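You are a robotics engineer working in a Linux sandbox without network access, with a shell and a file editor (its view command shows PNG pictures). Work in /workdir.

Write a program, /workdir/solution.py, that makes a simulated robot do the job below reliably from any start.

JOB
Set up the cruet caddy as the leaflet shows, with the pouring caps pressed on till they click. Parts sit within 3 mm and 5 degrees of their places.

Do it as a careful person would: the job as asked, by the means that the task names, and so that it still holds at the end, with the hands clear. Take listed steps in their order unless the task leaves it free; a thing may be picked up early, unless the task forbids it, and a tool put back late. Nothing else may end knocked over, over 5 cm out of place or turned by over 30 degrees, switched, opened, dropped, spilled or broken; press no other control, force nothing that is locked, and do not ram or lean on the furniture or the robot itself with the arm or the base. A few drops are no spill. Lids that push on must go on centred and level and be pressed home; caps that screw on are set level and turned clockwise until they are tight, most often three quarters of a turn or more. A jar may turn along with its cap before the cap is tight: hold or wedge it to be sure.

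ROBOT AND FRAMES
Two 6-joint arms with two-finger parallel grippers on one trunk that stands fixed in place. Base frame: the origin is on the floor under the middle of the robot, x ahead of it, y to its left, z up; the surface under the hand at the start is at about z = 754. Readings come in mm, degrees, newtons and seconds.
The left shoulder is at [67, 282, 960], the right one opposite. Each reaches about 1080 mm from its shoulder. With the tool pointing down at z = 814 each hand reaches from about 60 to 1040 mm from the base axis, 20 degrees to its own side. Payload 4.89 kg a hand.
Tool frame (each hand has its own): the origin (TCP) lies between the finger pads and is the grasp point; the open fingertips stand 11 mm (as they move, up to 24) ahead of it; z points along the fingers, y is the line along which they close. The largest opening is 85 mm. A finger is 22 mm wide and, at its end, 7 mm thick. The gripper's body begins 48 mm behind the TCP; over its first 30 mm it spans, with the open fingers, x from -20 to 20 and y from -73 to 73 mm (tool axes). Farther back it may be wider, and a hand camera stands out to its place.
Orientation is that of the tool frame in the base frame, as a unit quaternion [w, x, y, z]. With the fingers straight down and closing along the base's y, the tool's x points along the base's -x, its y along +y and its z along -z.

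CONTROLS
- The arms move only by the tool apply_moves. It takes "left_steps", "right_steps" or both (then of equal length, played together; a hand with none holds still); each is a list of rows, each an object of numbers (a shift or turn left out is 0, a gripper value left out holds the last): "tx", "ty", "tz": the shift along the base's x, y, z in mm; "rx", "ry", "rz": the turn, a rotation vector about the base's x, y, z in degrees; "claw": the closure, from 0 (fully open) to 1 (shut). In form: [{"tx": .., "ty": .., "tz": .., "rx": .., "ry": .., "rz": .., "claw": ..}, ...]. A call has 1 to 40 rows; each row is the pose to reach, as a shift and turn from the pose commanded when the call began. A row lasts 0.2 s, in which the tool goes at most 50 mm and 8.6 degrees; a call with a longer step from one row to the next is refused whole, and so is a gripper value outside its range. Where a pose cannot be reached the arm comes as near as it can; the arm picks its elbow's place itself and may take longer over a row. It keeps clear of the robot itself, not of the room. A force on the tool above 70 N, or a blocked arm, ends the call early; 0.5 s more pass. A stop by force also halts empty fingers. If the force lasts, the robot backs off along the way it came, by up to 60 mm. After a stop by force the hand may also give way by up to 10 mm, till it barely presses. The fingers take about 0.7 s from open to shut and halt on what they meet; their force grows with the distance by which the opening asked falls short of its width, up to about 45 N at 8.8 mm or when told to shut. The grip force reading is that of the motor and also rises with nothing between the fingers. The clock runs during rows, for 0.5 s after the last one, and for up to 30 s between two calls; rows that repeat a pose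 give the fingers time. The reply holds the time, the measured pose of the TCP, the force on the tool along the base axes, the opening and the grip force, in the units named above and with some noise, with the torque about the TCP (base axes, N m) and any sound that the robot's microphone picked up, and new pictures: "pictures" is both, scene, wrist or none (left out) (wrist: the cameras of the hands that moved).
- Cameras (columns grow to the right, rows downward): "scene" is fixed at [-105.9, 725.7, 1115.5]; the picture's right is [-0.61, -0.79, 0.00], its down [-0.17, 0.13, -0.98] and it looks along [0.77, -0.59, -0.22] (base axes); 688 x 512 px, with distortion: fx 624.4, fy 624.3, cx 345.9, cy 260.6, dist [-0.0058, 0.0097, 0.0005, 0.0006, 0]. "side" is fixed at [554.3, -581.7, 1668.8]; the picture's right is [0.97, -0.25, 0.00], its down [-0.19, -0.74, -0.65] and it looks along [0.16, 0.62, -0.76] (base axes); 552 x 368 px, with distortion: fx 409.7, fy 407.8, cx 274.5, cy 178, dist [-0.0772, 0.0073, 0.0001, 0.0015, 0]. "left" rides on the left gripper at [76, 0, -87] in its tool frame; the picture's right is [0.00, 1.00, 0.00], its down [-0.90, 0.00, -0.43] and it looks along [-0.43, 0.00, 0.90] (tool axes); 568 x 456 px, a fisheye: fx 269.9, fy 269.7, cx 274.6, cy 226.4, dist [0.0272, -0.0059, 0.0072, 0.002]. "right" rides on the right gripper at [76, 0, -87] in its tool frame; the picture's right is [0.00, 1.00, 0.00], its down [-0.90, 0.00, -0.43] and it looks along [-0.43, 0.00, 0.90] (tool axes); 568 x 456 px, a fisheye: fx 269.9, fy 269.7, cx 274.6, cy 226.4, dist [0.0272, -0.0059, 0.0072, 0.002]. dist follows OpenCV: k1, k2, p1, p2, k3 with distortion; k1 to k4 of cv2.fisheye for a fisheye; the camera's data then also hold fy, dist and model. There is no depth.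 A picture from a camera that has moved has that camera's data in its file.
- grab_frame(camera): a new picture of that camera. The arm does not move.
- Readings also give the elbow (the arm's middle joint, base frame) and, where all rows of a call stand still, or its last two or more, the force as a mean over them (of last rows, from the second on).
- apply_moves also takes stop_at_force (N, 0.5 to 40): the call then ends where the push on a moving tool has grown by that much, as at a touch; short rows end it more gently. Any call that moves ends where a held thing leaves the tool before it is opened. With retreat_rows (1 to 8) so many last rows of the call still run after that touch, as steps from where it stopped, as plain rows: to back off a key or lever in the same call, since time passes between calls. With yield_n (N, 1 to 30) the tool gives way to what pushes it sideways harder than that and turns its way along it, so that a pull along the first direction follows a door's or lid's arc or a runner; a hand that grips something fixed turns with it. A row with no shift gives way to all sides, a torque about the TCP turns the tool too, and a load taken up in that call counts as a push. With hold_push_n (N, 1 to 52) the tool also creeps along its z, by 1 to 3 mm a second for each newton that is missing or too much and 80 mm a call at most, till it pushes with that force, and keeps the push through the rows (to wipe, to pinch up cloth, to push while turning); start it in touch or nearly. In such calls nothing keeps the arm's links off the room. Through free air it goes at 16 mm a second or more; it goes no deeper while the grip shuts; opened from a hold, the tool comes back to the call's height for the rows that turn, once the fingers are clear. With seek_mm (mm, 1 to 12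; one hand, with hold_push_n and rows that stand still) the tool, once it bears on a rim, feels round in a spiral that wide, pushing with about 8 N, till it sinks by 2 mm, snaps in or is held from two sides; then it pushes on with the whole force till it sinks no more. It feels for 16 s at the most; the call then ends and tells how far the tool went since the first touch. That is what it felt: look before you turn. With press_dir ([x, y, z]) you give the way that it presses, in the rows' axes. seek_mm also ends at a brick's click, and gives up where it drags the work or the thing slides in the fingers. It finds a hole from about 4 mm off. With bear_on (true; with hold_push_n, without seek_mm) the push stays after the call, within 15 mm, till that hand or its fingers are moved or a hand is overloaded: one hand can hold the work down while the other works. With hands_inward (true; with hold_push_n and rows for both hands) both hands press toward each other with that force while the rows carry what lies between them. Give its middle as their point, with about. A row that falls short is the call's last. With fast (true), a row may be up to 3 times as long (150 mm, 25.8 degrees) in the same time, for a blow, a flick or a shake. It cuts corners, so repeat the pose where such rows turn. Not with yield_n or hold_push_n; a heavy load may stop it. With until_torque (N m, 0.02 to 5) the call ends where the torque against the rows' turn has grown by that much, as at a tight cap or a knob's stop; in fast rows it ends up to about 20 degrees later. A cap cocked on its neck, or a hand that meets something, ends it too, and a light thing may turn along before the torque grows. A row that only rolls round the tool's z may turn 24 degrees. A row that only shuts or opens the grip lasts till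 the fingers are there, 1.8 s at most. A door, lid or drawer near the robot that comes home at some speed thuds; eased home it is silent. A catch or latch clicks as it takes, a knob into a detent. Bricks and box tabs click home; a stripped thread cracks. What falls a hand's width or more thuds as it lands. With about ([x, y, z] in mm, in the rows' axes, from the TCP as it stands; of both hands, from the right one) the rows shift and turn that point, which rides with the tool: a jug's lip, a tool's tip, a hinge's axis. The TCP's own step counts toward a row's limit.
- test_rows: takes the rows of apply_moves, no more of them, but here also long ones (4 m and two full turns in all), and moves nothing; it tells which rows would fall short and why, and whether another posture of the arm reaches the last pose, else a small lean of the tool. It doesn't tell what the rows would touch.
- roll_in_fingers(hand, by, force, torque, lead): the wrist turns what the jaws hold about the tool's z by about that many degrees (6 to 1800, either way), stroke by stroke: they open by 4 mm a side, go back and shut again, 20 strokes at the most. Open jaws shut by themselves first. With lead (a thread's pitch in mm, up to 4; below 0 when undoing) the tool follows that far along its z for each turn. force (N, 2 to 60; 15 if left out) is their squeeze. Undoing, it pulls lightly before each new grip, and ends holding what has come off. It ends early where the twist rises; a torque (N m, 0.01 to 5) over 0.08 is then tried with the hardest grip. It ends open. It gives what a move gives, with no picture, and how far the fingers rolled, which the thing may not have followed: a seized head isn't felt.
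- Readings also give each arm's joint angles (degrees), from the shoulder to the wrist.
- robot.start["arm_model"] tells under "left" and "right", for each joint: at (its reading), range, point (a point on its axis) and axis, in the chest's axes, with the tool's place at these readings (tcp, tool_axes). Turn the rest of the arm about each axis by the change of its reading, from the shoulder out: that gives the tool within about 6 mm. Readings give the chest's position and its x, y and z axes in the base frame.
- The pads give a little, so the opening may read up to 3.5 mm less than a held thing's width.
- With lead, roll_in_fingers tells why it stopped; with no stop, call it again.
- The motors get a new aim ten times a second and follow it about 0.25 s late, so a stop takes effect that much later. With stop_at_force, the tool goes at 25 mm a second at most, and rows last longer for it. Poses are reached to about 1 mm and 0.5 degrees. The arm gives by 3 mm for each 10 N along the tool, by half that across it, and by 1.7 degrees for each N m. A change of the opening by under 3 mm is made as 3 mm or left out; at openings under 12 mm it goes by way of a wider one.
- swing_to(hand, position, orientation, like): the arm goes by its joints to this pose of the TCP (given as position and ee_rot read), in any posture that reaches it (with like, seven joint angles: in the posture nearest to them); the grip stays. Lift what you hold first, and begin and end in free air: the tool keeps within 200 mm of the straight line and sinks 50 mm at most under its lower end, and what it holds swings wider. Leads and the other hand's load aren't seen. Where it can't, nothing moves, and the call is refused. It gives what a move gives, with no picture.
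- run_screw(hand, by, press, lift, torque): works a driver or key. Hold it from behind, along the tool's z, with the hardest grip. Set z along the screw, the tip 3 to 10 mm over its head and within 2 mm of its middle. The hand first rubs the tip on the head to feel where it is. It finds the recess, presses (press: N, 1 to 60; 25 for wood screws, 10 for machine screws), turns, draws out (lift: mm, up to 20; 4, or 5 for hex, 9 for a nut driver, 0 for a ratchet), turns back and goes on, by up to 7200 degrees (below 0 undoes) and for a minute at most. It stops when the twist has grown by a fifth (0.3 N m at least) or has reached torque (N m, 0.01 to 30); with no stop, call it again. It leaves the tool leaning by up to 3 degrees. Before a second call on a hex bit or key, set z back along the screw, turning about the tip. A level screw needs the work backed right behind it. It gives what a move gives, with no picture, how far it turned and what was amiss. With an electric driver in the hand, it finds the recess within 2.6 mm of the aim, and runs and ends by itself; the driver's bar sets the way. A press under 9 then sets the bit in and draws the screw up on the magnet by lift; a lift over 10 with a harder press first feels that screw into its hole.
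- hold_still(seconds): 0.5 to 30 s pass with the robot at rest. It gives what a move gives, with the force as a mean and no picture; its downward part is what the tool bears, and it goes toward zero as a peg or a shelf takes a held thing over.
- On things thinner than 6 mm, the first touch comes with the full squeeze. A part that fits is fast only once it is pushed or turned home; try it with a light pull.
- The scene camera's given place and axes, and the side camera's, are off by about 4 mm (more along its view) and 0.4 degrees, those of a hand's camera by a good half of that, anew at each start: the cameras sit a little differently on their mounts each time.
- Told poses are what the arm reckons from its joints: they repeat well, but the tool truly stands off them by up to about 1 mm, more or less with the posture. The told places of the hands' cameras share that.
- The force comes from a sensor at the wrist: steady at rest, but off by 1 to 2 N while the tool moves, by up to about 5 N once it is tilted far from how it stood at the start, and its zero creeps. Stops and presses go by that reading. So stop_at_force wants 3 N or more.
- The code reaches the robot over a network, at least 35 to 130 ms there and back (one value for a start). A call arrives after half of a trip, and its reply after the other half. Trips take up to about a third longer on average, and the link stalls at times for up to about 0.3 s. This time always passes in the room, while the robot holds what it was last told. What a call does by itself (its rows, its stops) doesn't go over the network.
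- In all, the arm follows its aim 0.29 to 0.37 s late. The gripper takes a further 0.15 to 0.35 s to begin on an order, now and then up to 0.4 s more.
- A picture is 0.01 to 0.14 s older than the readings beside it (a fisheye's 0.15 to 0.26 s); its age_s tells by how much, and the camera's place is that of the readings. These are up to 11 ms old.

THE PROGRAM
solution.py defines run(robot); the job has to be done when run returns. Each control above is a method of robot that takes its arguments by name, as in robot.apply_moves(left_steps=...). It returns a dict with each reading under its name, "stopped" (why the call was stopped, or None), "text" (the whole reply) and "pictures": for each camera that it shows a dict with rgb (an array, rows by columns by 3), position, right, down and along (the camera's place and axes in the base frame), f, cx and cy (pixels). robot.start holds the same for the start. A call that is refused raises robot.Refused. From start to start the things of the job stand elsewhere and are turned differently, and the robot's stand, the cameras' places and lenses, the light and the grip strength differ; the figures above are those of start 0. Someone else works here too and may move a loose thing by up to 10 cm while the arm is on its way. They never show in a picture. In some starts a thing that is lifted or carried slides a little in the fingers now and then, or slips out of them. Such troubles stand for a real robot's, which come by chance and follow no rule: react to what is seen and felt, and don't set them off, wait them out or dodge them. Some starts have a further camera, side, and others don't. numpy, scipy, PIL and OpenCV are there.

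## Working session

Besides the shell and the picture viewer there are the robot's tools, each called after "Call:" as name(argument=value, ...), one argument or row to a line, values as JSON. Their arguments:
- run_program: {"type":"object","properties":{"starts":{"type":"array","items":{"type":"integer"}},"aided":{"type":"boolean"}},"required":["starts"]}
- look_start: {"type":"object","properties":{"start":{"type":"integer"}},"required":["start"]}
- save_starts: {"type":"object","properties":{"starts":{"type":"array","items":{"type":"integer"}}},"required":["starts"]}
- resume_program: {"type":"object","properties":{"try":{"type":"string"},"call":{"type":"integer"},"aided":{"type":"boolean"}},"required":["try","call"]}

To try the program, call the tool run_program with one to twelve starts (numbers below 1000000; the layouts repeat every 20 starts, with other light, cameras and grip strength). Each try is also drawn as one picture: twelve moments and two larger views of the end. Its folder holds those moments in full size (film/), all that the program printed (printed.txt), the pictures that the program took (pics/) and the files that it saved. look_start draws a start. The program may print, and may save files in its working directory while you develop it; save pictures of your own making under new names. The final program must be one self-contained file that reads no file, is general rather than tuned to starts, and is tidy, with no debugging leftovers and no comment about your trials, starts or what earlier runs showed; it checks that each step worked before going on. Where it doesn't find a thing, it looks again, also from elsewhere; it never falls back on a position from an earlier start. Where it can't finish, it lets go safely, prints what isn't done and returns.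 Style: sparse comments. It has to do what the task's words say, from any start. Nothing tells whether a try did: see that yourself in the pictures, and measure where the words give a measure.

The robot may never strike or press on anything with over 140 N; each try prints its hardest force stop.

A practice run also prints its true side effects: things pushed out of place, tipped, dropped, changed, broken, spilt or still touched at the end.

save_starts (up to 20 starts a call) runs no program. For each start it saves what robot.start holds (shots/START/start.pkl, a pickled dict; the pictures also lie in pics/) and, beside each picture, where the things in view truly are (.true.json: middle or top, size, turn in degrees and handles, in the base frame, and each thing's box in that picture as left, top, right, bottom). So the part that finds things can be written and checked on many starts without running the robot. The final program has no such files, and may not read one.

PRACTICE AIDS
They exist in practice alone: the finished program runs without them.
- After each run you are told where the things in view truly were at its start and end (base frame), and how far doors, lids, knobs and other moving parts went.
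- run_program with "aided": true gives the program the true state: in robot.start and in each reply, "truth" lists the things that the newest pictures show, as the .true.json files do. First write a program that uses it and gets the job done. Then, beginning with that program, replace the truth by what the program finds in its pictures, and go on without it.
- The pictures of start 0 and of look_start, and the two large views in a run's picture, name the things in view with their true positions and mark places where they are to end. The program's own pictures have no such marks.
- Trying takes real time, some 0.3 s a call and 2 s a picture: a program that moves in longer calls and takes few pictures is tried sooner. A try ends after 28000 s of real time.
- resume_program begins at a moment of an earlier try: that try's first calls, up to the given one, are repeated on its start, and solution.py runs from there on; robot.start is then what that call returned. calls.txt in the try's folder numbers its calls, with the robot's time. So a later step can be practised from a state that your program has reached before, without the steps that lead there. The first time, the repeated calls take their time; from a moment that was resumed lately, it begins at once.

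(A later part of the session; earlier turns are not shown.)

```bash
cd /workdir && cat src/p1_geom.py
```

```text
"""Sets up the cruet caddy: dividers, sign, cruets, caps, pot, wipes and lid.

Every thing has a small solid model. Colour and outline find it in the hand cameras' pictures, an
edge fit gives its pose, and the same models keep the hands clear. Lengths are in mm, angles in
degrees, poses are 4 x 4 matrices.
"""
import collections
import contextlib
import copy
import functools
import itertools
import operator

import cv2
import numpy as np
from scipy.ndimage import map_coordinates
from scipy.spatial import cKDTree
from scipy.spatial.transform import Rotation

UP = np.array([0.0, 0.0, 1.0])
first = operator.itemgetter(0)


# ---------------------------------------------------------------- frames

def frame(x=0.0, y=0.0, z=0.0, rx=0.0, ry=0.0, rz=0.0):
    pose = np.eye(4)
    pose[:3, :3] = cv2.Rodrigues(np.radians(np.array([rx, ry, rz], float)))[0]
    pose[:3, 3] = x, y, z
    return pose


def inv(pose):
    return np.linalg.inv(pose)


def apply(pose, points):
    return points @ pose[:3, :3].T + pose[:3, 3]


def turn_of(pose):
    return Rotation.from_matrix(pose[:3, :3]).as_rotvec(degrees=True)


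def yaw_of(pose):
    return np.degrees(np.arctan2(pose[1, 0] - pose[0, 1], pose[0, 0] + pose[1, 1]))


def moved(pose, shift=(0, 0, 0), turn=(0, 0, 0), about=None):
    """The pose turned about a point (its own origin by default) and shifted, in base axes."""
    about = pose[:3, 3] if about is None else about
    return frame(*(about + shift), *turn) @ frame(*-about) @ pose


def raised(pose, by):
    return frame(z=by) @ pose


def norm(vectors):
    return np.sqrt(np.sum(np.square(vectors), axis=-1))


def unit(vectors):
    return vectors / (norm(vectors)[..., None] + 1e-12)


def angle(a, b):
    return np.degrees(np.arccos(np.clip(unit(a) @ unit(b), -1, 1)))


def wrap(degrees):
    return (degrees + 180) % 360 - 180


def ramp(value, zero, one):
    return np.clip((value - zero) / (one - zero), 0, 1)


def spaced(low, high, step):
    count = max(1, round((high - low) / step))
    return low + (np.arange(count) + 0.5) * (high - low) / count


# ---------------------------------------------------------------- shapes

def box(half_x, half_y, bottom, top, x=0.0, y=0.0):
    return np.array([[x - half_x, y - half_y, bottom], [x + half_x, y + half_y, top]], float)


def carve(block, *holes):
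    """What the holes leave of a box, as a list of boxes."""
    pieces = [block]
    for hole in holes:
        kept = []
        for piece in pieces:
            if (piece[0] >= hole[1]).any() or (piece[1] <= hole[0]).any():
                kept.append(piece)
                continue
            for axis, end in itertools.product((2, 1, 0), (0, 1)):
                if piece[0, axis] < hole[end, axis] < piece[1, axis]:
                    kept.append(piece.copy())
                    kept[-1][1 - end, axis] = piece[end, axis] = hole[end, axis]
        pieces = kept
    return pieces


def box_distance(points, boxes):
    out = np.maximum(boxes[:, 0] - points[:, None], points[:, None] - boxes[:, 1])
    return (norm(np.maximum(out, 0)) + np.minimum(out.max(2), 0)).min(1)


def ray_spans(points, rays, boxes):
    """Where each ray, from 0 to 1, enters and leaves each box."""
    rays = np.where(np.abs(rays) < 1e-9, 1e-9, rays)[:, None]
    a, b = (boxes[:, 0] - points[:, None]) / rays, (boxes[:, 1] - points[:, None]) / rays
    return np.maximum(np.minimum(a, b).max(2), 0), np.minimum(np.maximum(a, b).min(2), 1)


class Shape:
    """Boxes and a turned part, given as (radius, height) pairs. The origin is under its middle."""

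    def __init__(self, boxes=(), profile=(), bores=()):
        self.boxes = np.array(boxes, float).reshape(-1, 2, 3)
        self.profile = np.array(profile, float).reshape(-1, 2)
        self.bores = bores
        self.round = not len(boxes)
        corners = list(self.boxes.reshape(-1, 3))
        corners += [(s * r, s * r, z) for r, z in profile for s in (-1, 1)]
        self.bounds = np.array([np.min(corners, 0), np.max(corners, 0)])
        self.centre = self.bounds.mean(0)
        self.size = self.bounds[1] - self.bounds[0]
        self.radius = norm(self.size) / 2

    def distance(self, points):
        """Distance from the surface, negative inside."""
        out = np.full(len(points), np.inf)
        if len(self.boxes):
            out = box_distance(points, self.boxes)
        if len(self.profile):
            radii, heights = self.profile.T
            line = np.vstack([(0, heights[0]), self.profile, (0, heights[-1])])
            spots = np.c_[norm(points[:, :2]), points[:, 2]]
            step, off = np.diff(line, axis=0), spots[:, None] - line[:-1]
            part = np.clip((off * step).sum(2) / norm(step) ** 2, 0, 1)
            gap = norm(off - part[..., None] * step).min(1)
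            out = np.minimum(out, np.where(self.in_turned(points), -gap, gap))
        return out

    def in_turned(self, points):
        radii, heights = self.profile.T
        return norm(points[..., :2]) < np.interp(points[..., 2], heights, radii, 0, 0)

    def hides(self, points, eye):
        hidden = np.zeros(len(points), bool)
        enter, leave = ray_spans(points, eye - points, self.bounds[None])
        near = np.flatnonzero(enter < leave)
        points, rays = points[near], eye - points[near]
        if len(near) and len(self.boxes):
            hidden[near] = np.less(*ray_spans(points, rays, self.boxes)).any(1)
        if len(near) and len(self.profile):
            steps = enter[near] + (leave - enter)[near] * np.linspace(0.1, 0.98, 14) ** 1.5
            hidden[near] |= self.in_turned(points[:, None] + steps[..., None] * rays[:, None]).any(1)
        return hidden

    def creases(self):
        """Rows of point, direction and outward normal along the sharp edges."""
        rows, axes, step = [], np.eye(3), np.clip(self.radius / 25, 1.5, 6)
        for piece, k, i, j in itertools.product(self.boxes, range(3), (0, 1), (0, 1)):
            u, v = axes[k - 2] * (2 * i - 1), axes[k - 1] * (2 * j - 1)
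            points = piece[i] * abs(u) + piece[j] * abs(v)
            points = points + np.outer(spaced(*piece[:, k], step), axes[k])
            sides = np.array([u + v, u - v, v - u])
            free = np.array([self.distance(points + 0.1 * side) > 0 for side in sides]).T
            rows += [(p, axes[k], unit(f @ sides)) for p, f in zip(points, free) if f.sum() % 2]
        normals = np.vstack([(0, -1), self.flank_normals(), (0, 1)])
        rings = [(*p, *unit(a + b)) for p, a, b in zip(self.profile, normals, normals[1:])
                 if a[0] * b[1] - a[1] * b[0] > 0.4]
        rings += [(r, z, 0, np.sign(z - self.centre[2])) for r, z in self.bores]
        for r, z, outward, upward in rings:
            for a in spaced(0, 2 * np.pi, step / r):
                e = np.array([np.cos(a), np.sin(a), 0])
                rows.append((r * e + z * UP, np.cross(UP, e), outward * e + upward * UP))
        return np.array(rows)

    def flank_normals(self):
        return unit(np.diff(self.profile, axis=0))[:, ::-1] * (1, -1)

    def edges(self, eye):
        """The creases and, as the eye sees it, the outline of the turned part."""
        rows = []
        for low, high, (outward, upward) in zip(self.profile, self.profile[1:], self.flank_normals()):
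            cosine = (low[0] - upward * (eye[2] - low[1]) / outward) / (norm(eye[:2]) + 1e-9)
            for side in (-1, 1) if abs(cosine) < 1 else ():
                a = np.arctan2(eye[1], eye[0]) + side * np.arccos(cosine)
                plane = np.array([[np.cos(a), np.sin(a), 0], UP])
                along = unit(high - low)
                rows += [np.array([low + s * along, along, (outward, upward)]) @ plane
                         for s in spaced(0, norm(high - low), 1.5)]
        return np.concatenate([self.creases, np.reshape(rows, (-1, 3, 3))]).transpose(1, 0, 2)

    def skin(self):
        """Points all over the surface."""
        points, step = [], np.clip(self.radius / 8, 4, 10)

        def span(low, high):
            return np.linspace(low, high, 2 + int(norm(np.atleast_1d(high - low)) / step))

        for piece in self.boxes:
            points += list(itertools.product(*(span(*ends) for ends in piece.T)))
        if len(self.profile):
            line = np.vstack([(1, self.profile[0, 1]), self.profile, (1, self.profile[-1, 1])])
            for r, z in np.vstack([span(a, b)[1:] for a, b in zip(line, line[1:])]):
                turns = np.linspace(0, 2 * np.pi, 4 * int(2 + 1.5 * r / step), endpoint=False)
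                points += [(r * np.cos(a), r * np.sin(a), z) for a in turns]
        points = np.array(points)
        return points[self.distance(points) > -0.01]


def fingertip(opening):
    """How far ahead of the TCP the fingers end."""
    return np.sqrt(57.15 ** 2 - (opening / 2 - 6.2) ** 2) - 33.1


@functools.lru_cache(None)
def hand_shape(opening, margin=0.0):
    """The gripper in the tool frame; with a margin, only what its own camera can see of it."""
    half, tip = opening / 2, fingertip(opening)
    boxes = [box(30, 42, -100, -61)]
    for s in (-1, 1):
        boxes += [box(11, 3.7, tip - 38, tip, y=s * (half + 3.7)),
                  box(7, 3.3, tip - 48, tip - 4, y=s * (half + 10.7)),
                  box(19.5, 7, tip - 62, tip - 46, y=s * (half + 7)),
                  box(19.5, 10, -78, tip - 58, y=s * (half * 0.7 + 8)),
                  box(14, 9, -78, tip - 46, y=s * (half + 23)),
                  box(14, 16, -100, tip - 72, y=s * (half * 0.4 + 41))]
    if margin:
        return Shape([piece + [[-margin], [margin]] for piece in boxes])
    return Shape(boxes + [box(34, 16, -125, -82, x=71), box(10, 22, -123, -83, x=-46)],
                 [(40, -195), (40, -100)])


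RIM, FLOOR = 46, 8
CADDY = Shape(carve(box(89, 84.5, 0, RIM), box(79, 65, FLOOR, 99, y=-9.5), box(51, 4.5, FLOOR, 99, y=70),
                    box(83, 3.5, FLOOR, 99, y=-9.5), box(3.5, 69, FLOOR, 99, x=-14, y=-9.5)))
LONG_DIVIDER = Shape(carve(box(82.5, 3, 0, 52), box(3.5, 9, 26, 99, x=-14)))
SHORT_DIVIDER = Shape(carve(box(68.5, 3, 0, 52), box(3.5, 9, -9, 26)))
SIGN = Shape([box(50, 4, 0, 140)])
CRUET = Shape(profile=[(24.3, 0.6), (24.4, 67.3), (12.5, 88), (12.3, 99.8)], bores=[(7.9, 100)])
CAP = Shape(profile=[(16.6, 0), (16.6, 16.7), (5.2, 19), (3, 25.3)], bores=[(13, 0)])
POT = Shape(carve(box(38.5, 25.6, 0.3, 59.9), box(35.4, 22.4, 3.6, 99)))
LID = Shape([box(38.7, 25.7, 7.5, 11), box(34.5, 21.5, 0, 7.5)], [(7.2, 11), (9.2, 16), (10, 24), (9.4, 27.9)])
CARTON = Shape([box(40, 25, 0, 75)])
LEAFLET = Shape([box(210, 1, 0, 297, y=1)])
LEAFLET_LEAN = frame(rx=-27)
EASEL = Shape([box(205, 90, 0, 6, y=103), box(205, 55, 0, 90, y=110), box(205, 22, 0, 180, y=122)])
REST_FLOOR = 8
# Pairs of a lighter and a darker spot that tell top from bottom: a cap's hollow, the print on the others.
MARKS = {
    CAP: [apply(frame(rz=yaw), np.array([(15, 0, -0.3), (10, 0, -0.3)])) for yaw in range(0, 360, 20)],
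    CARTON: [[(x, y, 6), (x, y, 69)] for x in range(-30, 31, 6) for y in (-25.3, 25.3)],
    SIGN: [[(x, y, 140 - z), (x, y, z)] for x in range(-24, 25, 6) for y in (-4.3, 4.3) for z in range(90, 130, 6)],
}


def rest_shape(plate):
    """The base and the rails that hold a plate, in the plate's frame."""
    rails = [box(50, 3, 0, 14, y=s * (plate.size[1] / 2 + 3.6)) for s in (-1, 1)]
    return Shape(rails + [box(60 if plate is SIGN else 95, 30, -REST_FLOOR, -0.5)])


class Thing:
    def __init__(self, name, shape, colour=None, pose=None):
        self.name, self.shape, self.colour, self.pose = name, shape, colour, pose

    def at(self, pose):
        return Thing(self.name, self.shape, self.colour, pose)

    @property
    def centre(self):
        return apply(self.pose, self.shape.centre)

    @property
    def skin(self):
        return apply(self.pose, self.shape.skin)

    def hides(self, points, eye):
        back = inv(self.pose)
        return self.shape.hides(apply(back, points), apply(back, eye))


def clearance(points, things, enough=25.0):
    """The least distance from the points to the things, up to what is enough."""
    low, high = points.min(0), points.max(0)
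    for thing in things:
        centre, bounds = thing.centre, thing.shape.bounds
        if norm(np.clip(centre, low, high) - centre) < thing.shape.radius + enough:
            local, reach = apply(inv(thing.pose), points), max(enough, 0)
            local = local[((local > bounds[0] - reach) & (local < bounds[1] + reach)).all(1)]
            if len(local):
                enough = min(enough, thing.shape.distance(local).min())
    return enough
```

```bash
cd /workdir && cat src/p2_vision.py
```

```text
# ---------------------------------------------------------------- seeing

class Camera:
    """A hand camera. `fix` and `zoom` correct the place and the focal length that it is said to have."""

    def __init__(self):
        self.fix, self.zoom, self.mounts = np.eye(4), 1.0, []

    @property
    def mount(self):
        mean = np.mean(self.mounts, axis=0)
        return frame(*mean[:3, 3], *turn_of(mean))


class View:
    """One picture of a hand camera."""

    def __init__(self, camera, picture, tool, opening, load=()):
        self.camera, self.lens, self.opening, self.load = camera, picture, opening, load
        axes = np.c_[picture["right"], picture["down"], picture["along"]]
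        self.told = frame(*picture["position"], *turn_of(axes))
        camera.mounts.append(inv(tool) @ self.told)
        self.image = cv2.GaussianBlur(np.asarray(picture["rgb"], np.float32), (0, 0), 0.7)
        middle = cv2.blur(self.image[60:260, 100:460], (1, 3))
        self.grain = max(0.8, np.median(norm(np.diff(middle, axis=1))))

    @property
    def pose(self):
        return self.told @ self.camera.fix

    @property
    def eye(self):
        return self.pose[:3, 3]

    @property
    def tool(self):
        return self.told @ inv(self.camera.mount)

    def project(self, points):
        local, lens = apply(inv(self.pose), points), self.lens
        off = norm(local[..., :2]) + 1e-9
        bearing = np.minimum(np.arctan2(off, local[..., 2]), 1.5)
        scale = bearing * np.polyval([*lens["dist"][::-1], 1], bearing ** 2) * self.camera.zoom / off
        return local[..., :2] * scale[..., None] * (lens["f"], lens["fy"]) + (lens["cx"], lens["cy"])

    def shows(self, points, things, hand_margin=2.5):
        pixels, eye = self.project(points), self.eye
        seen = ((pixels > 6) & (pixels < np.subtract(self.image.shape[1::-1], 7))).all(1)
        seen &= norm(pixels - (self.lens["cx"], self.lens["cy"])) < 1.04 * self.lens["f"]
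        hand = Thing("hand", hand_shape(round(self.opening), hand_margin), pose=self.tool)
        for thing in {thing.name: thing for thing in (hand, *self.load, *things)}.values():
            seen[seen] = ~thing.hides(points[seen], eye)
        return seen

    def tones(self):
        """Redness, blueness and lightness of each pixel, and those of the table."""
        r, g, b = np.log(cv2.GaussianBlur(self.image, (0, 0), 0.7) + 8).transpose(2, 0, 1)
        tones = np.dstack([r - g, b - g, (r + g + b) / 3])
        some = tones[70:250:3, 50:500:3].reshape(-1, 3)
        bluish = some[:, 1] - some[:, 0]
        return tones, np.median(some[bluish >= min(0.1, np.percentile(bluish, 90))], axis=0)

    def has_colour(self, colour, pixels):
        tones, (table_red, table_blue, table_light) = self.tones
        red, blue, light = np.moveaxis(sample(tones, pixels), -1, 0)
        light = light - table_light
        if colour == "wood":
            return ramp(red - blue, 0.08, 0.2) * ramp(red, 0.55, 0.42) * ramp(red, -0.16, -0.08)
        if colour == "orange":
            return ramp(red, 0.25, 0.38) * ramp(red, 1.0, 0.85) * ramp(blue, -0.1, -0.25)
        if colour == "red":
            return ramp(red, 0.4, 0.6) * ramp(red + 0.3 * blue, 0.42, 0.6)
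        if colour == "blue":
            return ramp(blue - table_blue, 0.1, 0.22)
        if colour == "green":
            return ramp(table_blue - blue, 0.03, 0.08) * ramp(-red - blue, 0.06, 0.14) * ramp(red, 0.04, -0.02)
        grey = ramp(np.hypot(red, blue), 0.36, 0.24)
        if colour == "white":
            return grey * ramp(light + 2 * (red - blue - table_red + table_blue), 0.15, 0.4) * ramp(light, -0.3, 0)
        return ramp(light, -0.25, -0.5) * np.maximum(grey, ramp(light, -0.5, -0.8)) * ramp(red, 0.35, 0.2)

    def edge_offsets(self, pixels, normals, reach):
        """How far along each normal the likeliest edge lies, and its contrast over the grain."""
        steps = np.arange(-reach - 1, reach + 1.01, 0.5)
        line = pixels[:, None] + steps[:, None] * normals[:, None]
        aside = (normals[:, ::-1] * (1, -1))[:, None]
        strip = sum(sample(self.image, line + k * aside, cv2.INTER_CUBIC) for k in (-1, 0, 1)) / 3
        slope, steps = norm(strip[:, 2:] - strip[:, :-2]) / self.grain, steps[2:-2]
        before, here, after = slope[:, :-2], slope[:, 1:-1], slope[:, 2:]
        peaks = here * ((here >= before) & (here >= after))
        best = np.argmax(peaks / (peaks + 8) * np.exp(-0.5 * (steps / reach) ** 2), axis=1)
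        at = np.arange(len(best)), best
        bend = before[at] - 2 * here[at] + after[at] - 1e-6
        return steps[best] + 0.25 * np.clip((before[at] - after[at]) / bend, -1, 1), peaks[at]

    def match(self, points, directions, reach):
        """For edge points: pixels per mm of their motion, offset in pixels, weight, pixels per zoom."""
        pixels = self.project(points)
        along = (self.project(points + 0.1 * directions) - pixels) / 0.1
        normals = unit(along[:, ::-1] * (1, -1))
        offsets, contrast = self.edge_offsets(pixels, normals, reach)
        shifts = self.project(points[:, None] + 0.1 * np.eye(3)) - pixels[:, None]
        gains = (shifts * normals[:, None]).sum(2) / 0.1
        outward = ((pixels - (self.lens["cx"], self.lens["cy"])) * normals).sum(1)
        return Matches(points, gains, offsets, ramp(contrast, 1.8, 5), np.minimum(norm(along), 1), outward)


Matches = collections.namedtuple("Matches", "points gains offsets contrast length outward")


def sample(image, pixels, how=cv2.INTER_LINEAR):
    grid = np.asarray(pixels, np.float32).reshape(-1, pixels.shape[-2], 2)
    out = cv2.remap(image, grid, None, how, borderMode=cv2.BORDER_REPLICATE)
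    return out.reshape(pixels.shape[:-1] + image.shape[2:])


def visible_edges(thing, view, others):
    """Points and directions of the edges that the view shows, in the thing's frame."""
    points, directions, outward = thing.shape.edges(apply(inv(thing.pose), view.eye))
    seen = view.shows(apply(thing.pose, points + 0.4 * outward), [thing, *others])
    return points[seen], directions[seen]


def match_edges(pose, edges, view, reach):
    return view.match(apply(pose, edges[0]), edges[1] @ pose[:3, :3].T, reach)


def motion_rows(found, pivot):
    """Pixels that each match moves per mm and degree of a motion in the pivot's axes."""
    turning = np.radians(np.cross(found.points - pivot[:3, 3], found.gains))
    return np.c_[found.gains @ pivot[:3, :3], turning @ pivot[:3, :3]]


def robust_step(rows, offsets, weights, scale, slack, so_far):
    """Least squares that ignores outliers, with a prior of the given slack about zero."""
    prior, step = np.asarray(slack, float) ** -2, np.zeros(len(slack))
    for width in (4, 2, 1.4, 1, 1, 1):
        weighted = rows.T * weights / (1 + ((offsets - rows @ step) / (scale * width)) ** 2)
        step = np.linalg.solve(weighted @ rows + np.diag(prior), weighted @ offsets - prior * so_far)
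    return step


ON_TABLE = (20, 20, 0.3, 0.02, 0.02, 20)
FREE = (5, 5, 5, 8, 8, 8)
DICE = np.random.default_rng(0)
CELL = 4.0
COARSE, FINE = (7, 5, 3, 2, 2), (3, 2, 1.5)


def fit(thing, views, others=(), slack=ON_TABLE, reaches=COARSE, pivot=None):
    """The thing moved so that its edges lie on those in the pictures."""
    pivot = frame(*thing.centre) if pivot is None else pivot
    motion, now = np.zeros(6), thing
    for k, reach in enumerate(reaches):
        if k % 3 == 0:
            shown = [(visible_edges(now, view, others), view) for view in views]
        found = [match_edges(now.pose, edges, view, reach) for edges, view in shown if len(edges[0])]
        if not found:
            break
        found = Matches(*map(np.concatenate, zip(*found)))
        motion += robust_step(motion_rows(found, pivot), found.offsets, found.contrast * found.length,
                              reach / 4, slack, motion)
        now = thing.at(pivot @ frame(*motion) @ inv(pivot) @ thing.pose)
    if thing.shape.round:
        return now.at(now.pose @ frame(rz=-yaw_of(inv(thing.pose) @ now.pose)))
    return now


def evidence(thing, view, others):
    """How much of the thing's edges the view should show, the share that it does, and that of its colour."""
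    edges = visible_edges(thing, view, others)
    skin = thing.skin[::1 + len(thing.shape.skin) // 400]
    skin = skin[view.shows(skin + unit(view.eye - skin), [thing, *others])]
    if len(edges[0]) < 8 or len(skin) < 4:
        return 0.0, 0.0, 0.0
    found = match_edges(thing.pose, edges, view, 2.5)
    hits = ramp(found.contrast, 0, 0.5) * ramp(np.abs(found.offsets), 2.2, 0.7)
    colour = view.has_colour(thing.colour, view.project(skin + 2 * unit(thing.centre - skin))).mean()
    holders = [view.tool[:3, 3]] + [other.centre for other in others if other.shape is CADDY]
    if thing.shape is CRUET and norm(holders - thing.centre).min() < 80:
        colour = max(colour, 0.5)  # its glaze mirrors what is close by
    return found.length.sum(), np.average(hits, weights=found.length + 1e-9), colour


def likeness(thing, views, others=()):
    """From 0 to 1, how well the pictures bear out the thing at its pose."""
    amount, edges, colour = np.array([evidence(thing, view, others) for view in views]).T
    return (amount * edges * ramp(colour, 0.1, 0.6)).sum() / (amount.sum() + 3)


def as_sighted(thing, view, others):
    """The thing's shape with its edges just where this view shows them, so that small changes stand out."""
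    points, directions, outward = thing.shape.edges(apply(inv(thing.pose), view.eye))
    found = match_edges(thing.pose, (points, directions), view, 2.5)
    clear = view.shows(apply(thing.pose, points + 0.4 * outward), [thing, *others]) & (found.contrast > 0.3)
    shifts = (found.gains * (found.offsets / norm(found.gains) ** 2)[:, None]) @ thing.pose[:3, :3]
    shape = copy.copy(thing.shape)
    shape.edges = lambda eye: np.array([points + shifts, directions, outward - shifts / 0.4])[:, clear]
    return shape


def outline(shape, stance):
    """Height, points and directions of the edges that stand out most from above in a stance."""
    eye = np.array([0.0, 0.01, 1e5])
    local_eye = apply(inv(stance), eye)
    points, directions, outward = shape.edges(local_eye)
    seen = ~shape.hides(points + 0.4 * outward, local_eye)
    points, directions = apply(stance, points[seen]), directions[seen] @ stance[:3, :3].T
    level = np.abs(directions[:, 2]) < 0.3
    points, directions = points[level], directions[level]
    together = np.abs(points[:, 2] - points[:, 2:]) < 1.5
    counts = together.sum(1)
    rank = -points[:, 2] if shape is LEAFLET else points[:, 2] + 1000 * (counts > 0.85 * counts.max())
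    chosen = together[np.argmax(rank)]
    return points[chosen, 2].mean(), points[chosen, :2], directions[chosen, :2]


def plan_view(views, colour, xs, ys, z, others):
    """The pictures laid over each other on a level plane: the colour's share and the edges' direction."""
    grid = np.dstack([*np.meshgrid(xs, ys), np.full((len(ys), len(xs)), z)])
    total, count = np.zeros(grid.shape, np.float32), np.zeros(grid.shape[:2], np.float32)
    for view in views:
        coarse = grid[2::4, 2::4]
        seen = view.shows(coarse.reshape(-1, 3), others, 4.0).reshape(coarse.shape[:2])
        weight = cv2.resize(np.float32(seen * (300 / norm(coarse - view.eye)) ** 2), count.shape[::-1])
        pixels = view.project(grid)
        flat = sample(view.image, pixels)
        gx, gy = (cv2.Sobel(flat, -1, *order) / 8 for order in ((1, 0), (0, 1)))
        xx, yy, xy = (gx * gx).sum(2), (gy * gy).sum(2), (gx * gy).sum(2)
        power = xx + yy + (3 * view.grain) ** 2
        layers = np.dstack([view.has_colour(colour, pixels), (yy - xx) / power, -2 * xy / power])
        total += weight[..., None] * layers
        count += weight
    return total / (count[..., None] + 0.03)


def proposals(thing, stance, views, area, others, count=6, cell=2.5):
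    """Poses at which the thing's colour and its outline in that stance show in the plan view."""
    z, points, directions = outline(thing.shape, stance)
    half = int(norm(points).max() / cell) + 6
    xs, ys = (np.arange(low - half * cell, high + half * cell, cell) for low, high in area)
    plan = plan_view(views, thing.colour, xs, ys, z, others)
    colour, edges = np.ascontiguousarray(plan[..., 0]), cv2.GaussianBlur(plan[..., 1:], (0, 0), 0.8)
    if thing.shape is LEAFLET:
        yaws = np.arange(-135, -45, 1.5)
    elif thing.shape.round:
        yaws = [0] if abs(stance[2, 2]) > 0.99 else np.arange(0, 360, 10)
    else:
        yaws = np.arange(0, 180, 3 if half > 28 else 5)
    scores = []
    for yaw in yaws:
        spin = frame(rz=yaw)[:2, :2]
        cells, (dx, dy) = np.int32(np.round(points @ spin.T / cell)) + half, spin @ directions.T
        lines = np.zeros((2 * half + 1, 2 * half + 1, 2), np.float32)
        np.add.at(lines, (cells[:, 1], cells[:, 0]), np.c_[dx * dx - dy * dy, 2 * dx * dy] / len(dx))
        if thing.shape is LEAFLET:
            cells = cells + np.int32(np.round(3 * spin[:, 1]))
        face = cv2.fillConvexPoly(np.zeros(lines.shape[:2], np.float32), cv2.convexHull(cells), 1)
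        scores.append(cv2.matchTemplate(colour, face / face.sum(), cv2.TM_CCORR)
                      * (0.1 + cv2.matchTemplate(edges, lines, cv2.TM_CCORR)))
    best, best_yaw = np.max(scores, 0), np.argmax(scores, 0)
    floor = max(0.02, 0.35 * best.max())
    for _ in range(count):
        row, col = np.unravel_index(np.argmax(best), best.shape)
        if best[row, col] < floor:
            return
        yield frame(xs[col + half], ys[row + half], rz=yaws[best_yaw[row, col]]) @ stance
        cv2.circle(best, (int(col), int(row)), max(6, half // 2), 0, -1)


def look_alikes(thing):
    """The poses that give the thing much the same outline."""
    yaws = {CADDY: (0, 90, 180, 270), LONG_DIVIDER: (0, 180)}.get(thing.shape, (0,))
    shifts = (-8, 0, 8) if thing.shape is CADDY else (0,)
    return [thing.at(thing.pose @ frame(rz=yaw) @ frame(y=shift)) for yaw in yaws for shift in shifts]


def search(thing, stance, views, area, others, slack=ON_TABLE):
    """The best likeness of the thing in that stance within the area, and the thing at that pose."""
    best = 0.0, None
    for pose in proposals(thing, stance, views, area, others):
        near = sorted(views, key=lambda view: norm(view.eye - pose[:3, 3]))[:6]
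        for guess in look_alikes(thing.at(pose)):
            guess = fit(guess, near, others, slack, (18, 12) + COARSE if thing.shape is LEAFLET else COARSE)
            score = likeness(guess, near, others)
            if score > best[0] and clearance(0.4 * guess.skin + 0.6 * guess.centre, others, 0) > -1:
                best = score, guess
    return best


def backed_by(things, points, eye):
    """Whether the eye sees one of the things in the direction of each point."""
    return np.any([np.zeros(len(points), bool)] + [thing.hides(2 * points - eye, eye) for thing in things], axis=0)


def decoys(colour, things):
    return [thing for thing in things if thing.colour in (colour, "wood") or thing.shape is LEAFLET]


def overlap(thing, view, others):
    """From 0 to 1, how well the thing's silhouette and the patch of its colour cover each other."""
    steps = np.linspace(-1.5, 1.5, 48) * thing.shape.radius
    ray = unit(thing.centre - view.eye)
    side = unit(np.cross(ray, view.pose[:3, 0]))
    screen = (thing.centre + steps[:, None, None] * side + steps[:, None] * np.cross(ray, side)).reshape(-1, 3)
    inside, colour = backed_by([thing], screen, view.eye), view.has_colour(thing.colour, view.project(screen))
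    seen = view.shows(screen, others) & (inside | ~backed_by(decoys(thing.colour, others), screen, view.eye))
    return (np.minimum(inside, colour)[seen].sum() + 5) / (np.maximum(inside, colour)[seen].sum() + 10)


def marks_shown(thing, views, others):
    """From -1 to 1, whether the thing is lighter and darker where it should be."""
    contrasts = [0.0]
    for view in views if thing.shape in MARKS else ():
        pairs = apply(thing.pose, np.array(MARKS[thing.shape]))
        seen = view.shows(pairs.reshape(-1, 3), [thing, *others]).reshape(-1, 2).all(1)
        contrasts += list(sample(view.tones[0], view.project(pairs))[seen, :, 2] @ (1, -1))
    return np.tanh(np.mean(contrasts) / 0.15)


def new_edges(view, others):
    """For each pixel, from 0 to 1, how near it is to an edge that no known thing accounts for."""
    edges = cv2.Canny(np.uint8(view.image), 12 * view.grain, 24 * view.grain)
    for other in others:
        for col, row in view.project(apply(other.pose, visible_edges(other, view, others)[0])):
            cv2.circle(edges, (round(col), round(row)), 3, 0, -1)
    return 1 / (1 + (cv2.distanceTransform(~edges, cv2.DIST_L2, 3) / 4) ** 2)


def clouds(colour, views, axes, others):
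    """For each cell of a grid, how well the views agree on the colour there, and on a new edge."""
    xs, ys, zs = axes
    colours = np.array([plan_view(views, colour, xs, ys, z, others)[..., 0] for z in zs]).T ** 2
    cells, edges = np.nonzero(colours > 0.03), np.zeros_like(colours)
    points = np.c_[xs[cells[0]], ys[cells[1]], zs[cells[2]]]
    for view in views:
        colours[cells] *= 1 - backed_by(decoys(colour, others), points, view.eye) / (len(views) + 1)
        printed = backed_by([other for other in others if other.shape in (LEAFLET, SIGN)], points, view.eye)
        edges[cells] += ~printed * map_coordinates(new_edges(view, others).T, view.project(points).T, order=0)
    return colours + 1e-3, (edges / len(views)) ** 3 + 1e-3


def climb(shape, points, cloud, corner, count, crowd=2000):
    """Poses of any kind that put these points of the shape into the cloud, found by random hill climbing."""
    odds = np.float64(cloud).ravel() ** 3
    points = DICE.choice(points - shape.centre, 120)
    turns, scores = Rotation.from_quat(DICE.normal(size=(crowd, 4))).as_matrix(), np.zeros(crowd)
    seeds = np.unravel_index(DICE.choice(odds.size, crowd, p=odds / odds.sum()), cloud.shape)
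    centres = CELL * np.c_[seeds] - turns @ points[0] / 2
    for step in np.geomspace(8, 0.7, 150):
        new_centres = centres + DICE.normal(0, step, (crowd, 3))
        new_turns = Rotation.from_rotvec(DICE.normal(0, step / 25, (crowd, 3))).as_matrix() @ turns
        spots = (new_turns @ points.T + new_centres[..., None]) / CELL
        new_scores = map_coordinates(cloud, spots.transpose(1, 0, 2), order=1).mean(1)
        better = new_scores > scores
        centres[better], turns[better], scores[better] = new_centres[better], new_turns[better], new_scores[better]
    spreads = (turns * shape.size @ turns.transpose(0, 2, 1)).reshape(-1, 9)
    for _ in range(count):
        best = np.argmax(scores)
        yield frame(*corner + centres[best], *turn_of(turns[best])) @ frame(*-shape.centre)
        scores[np.hypot(norm(centres - centres[best]), norm(spreads - spreads[best]) / 2) < shape.radius / 5] -= 1


def search_fallen(thing, views, area, table, others, hints):
    """Like search, for a thing that may lie any way up and on top of others."""
    def rated(pose):
        near = sorted(views, key=lambda view: norm(view.eye - pose[:3, 3]))[:5]
        guess = fit(thing.at(pose), near, others, FREE)
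        score, cover = likeness(guess, near, others), np.mean([overlap(guess, view, others) for view in near])
        sunk = min(clearance(guess.skin, others, 0), guess.skin[:, 2].min() - table)
        rank = score + 0.5 * cover + 0.2 * marks_shown(guess, near, others) - 0.3 * ramp(sunk, -3, -15)
        return rank, score - 0.2 * ramp(cover, 0.5, 0.3), guess

    axes = [np.arange(low - 60, high + 60, CELL) for low, high in area] + [np.arange(table, table + 150, CELL)]
    shape, corner = thing.shape, np.array([axis[0] for axis in axes])
    colours, edges = clouds(thing.colour, views, axes, others)
    best = max(map(rated, [*hints, *climb(shape, 0.95 * shape.skin + 0.05 * shape.centre, colours, corner, 36),
                           *climb(shape, shape.creases[:, 0], edges, corner, 20)]), key=first)
    for turn in np.tile(Rotation.create_group("O").as_rotvec(degrees=True), (4, 1)):
        pose, middle = best[2].pose, best[2].skin.mean(0)
        poses = [moved(moved(pose, turn=pose[:3, :3] @ by, about=middle), *DICE.normal(0, 3, (2, 3)), middle)
                 for by in (turn, 0 * turn)]
        best = max(best, *map(rated, poses), key=first)
    return best[1:]


PAD_EDGES = np.array([row for s in (-1, 1) for row in (
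    [((x, s * 42.6, 10), (1, 0, 0)) for x in range(-8, 9, 2)]
    + [((-10.5, s * 42.6, z), (0, 0, 1)) for z in range(-20, 8, 3)]
    + [((9.5, s * y, 10), (0, 1, 0)) for y in (44.5, 45.5, 46.5, 47.5)])], float).transpose(1, 0, 2)


def calibrate(camera, views, things=()):
    """Corrects the camera by its own open fingers and by things seen from several sides."""
    slack = [3] * 3 + [0.4] * 3 + [0.2] + [9, 9, 9, 0.05, 0.05, 9] * len(things)
    total = np.zeros(len(slack))
    views = [view for view in views if view.camera is camera]
    for reach in (8, 6, 4, 3, 2, 2, 1.5):
        blocks = []
        for view, k in itertools.product(views, range(-1, len(things))):
            if k < 0:
                found = match_edges(view.tool, PAD_EDGES, view, reach * (2 if reach > 4 else 1))
            else:
                edges = visible_edges(things[k], view, things[:k] + things[k + 1:])
                if not len(edges[0]):
                    continue
                found = match_edges(things[k].pose, edges, view, reach)
            rows = np.zeros((len(found.points), len(slack)))
            rows[:, :6], rows[:, 6] = -motion_rows(found, view.pose), found.outward / 100
            if k >= 0:
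                rows[:, 7 + 6 * k:13 + 6 * k] = motion_rows(found, frame(*things[k].centre))
            blocks.append((rows, found.offsets, found.contrast * found.length))
        step = robust_step(*map(np.concatenate, zip(*blocks)), reach / 4, slack, total)
        total += step
        camera.fix, camera.zoom = camera.fix @ frame(*step[:6]), camera.zoom + step[6] / 100
        things = [thing.at(moved(thing.pose, motion[:3], motion[3:], thing.centre))
                  for thing, motion in zip(things, step[7:].reshape(-1, 6))]
    return things
```

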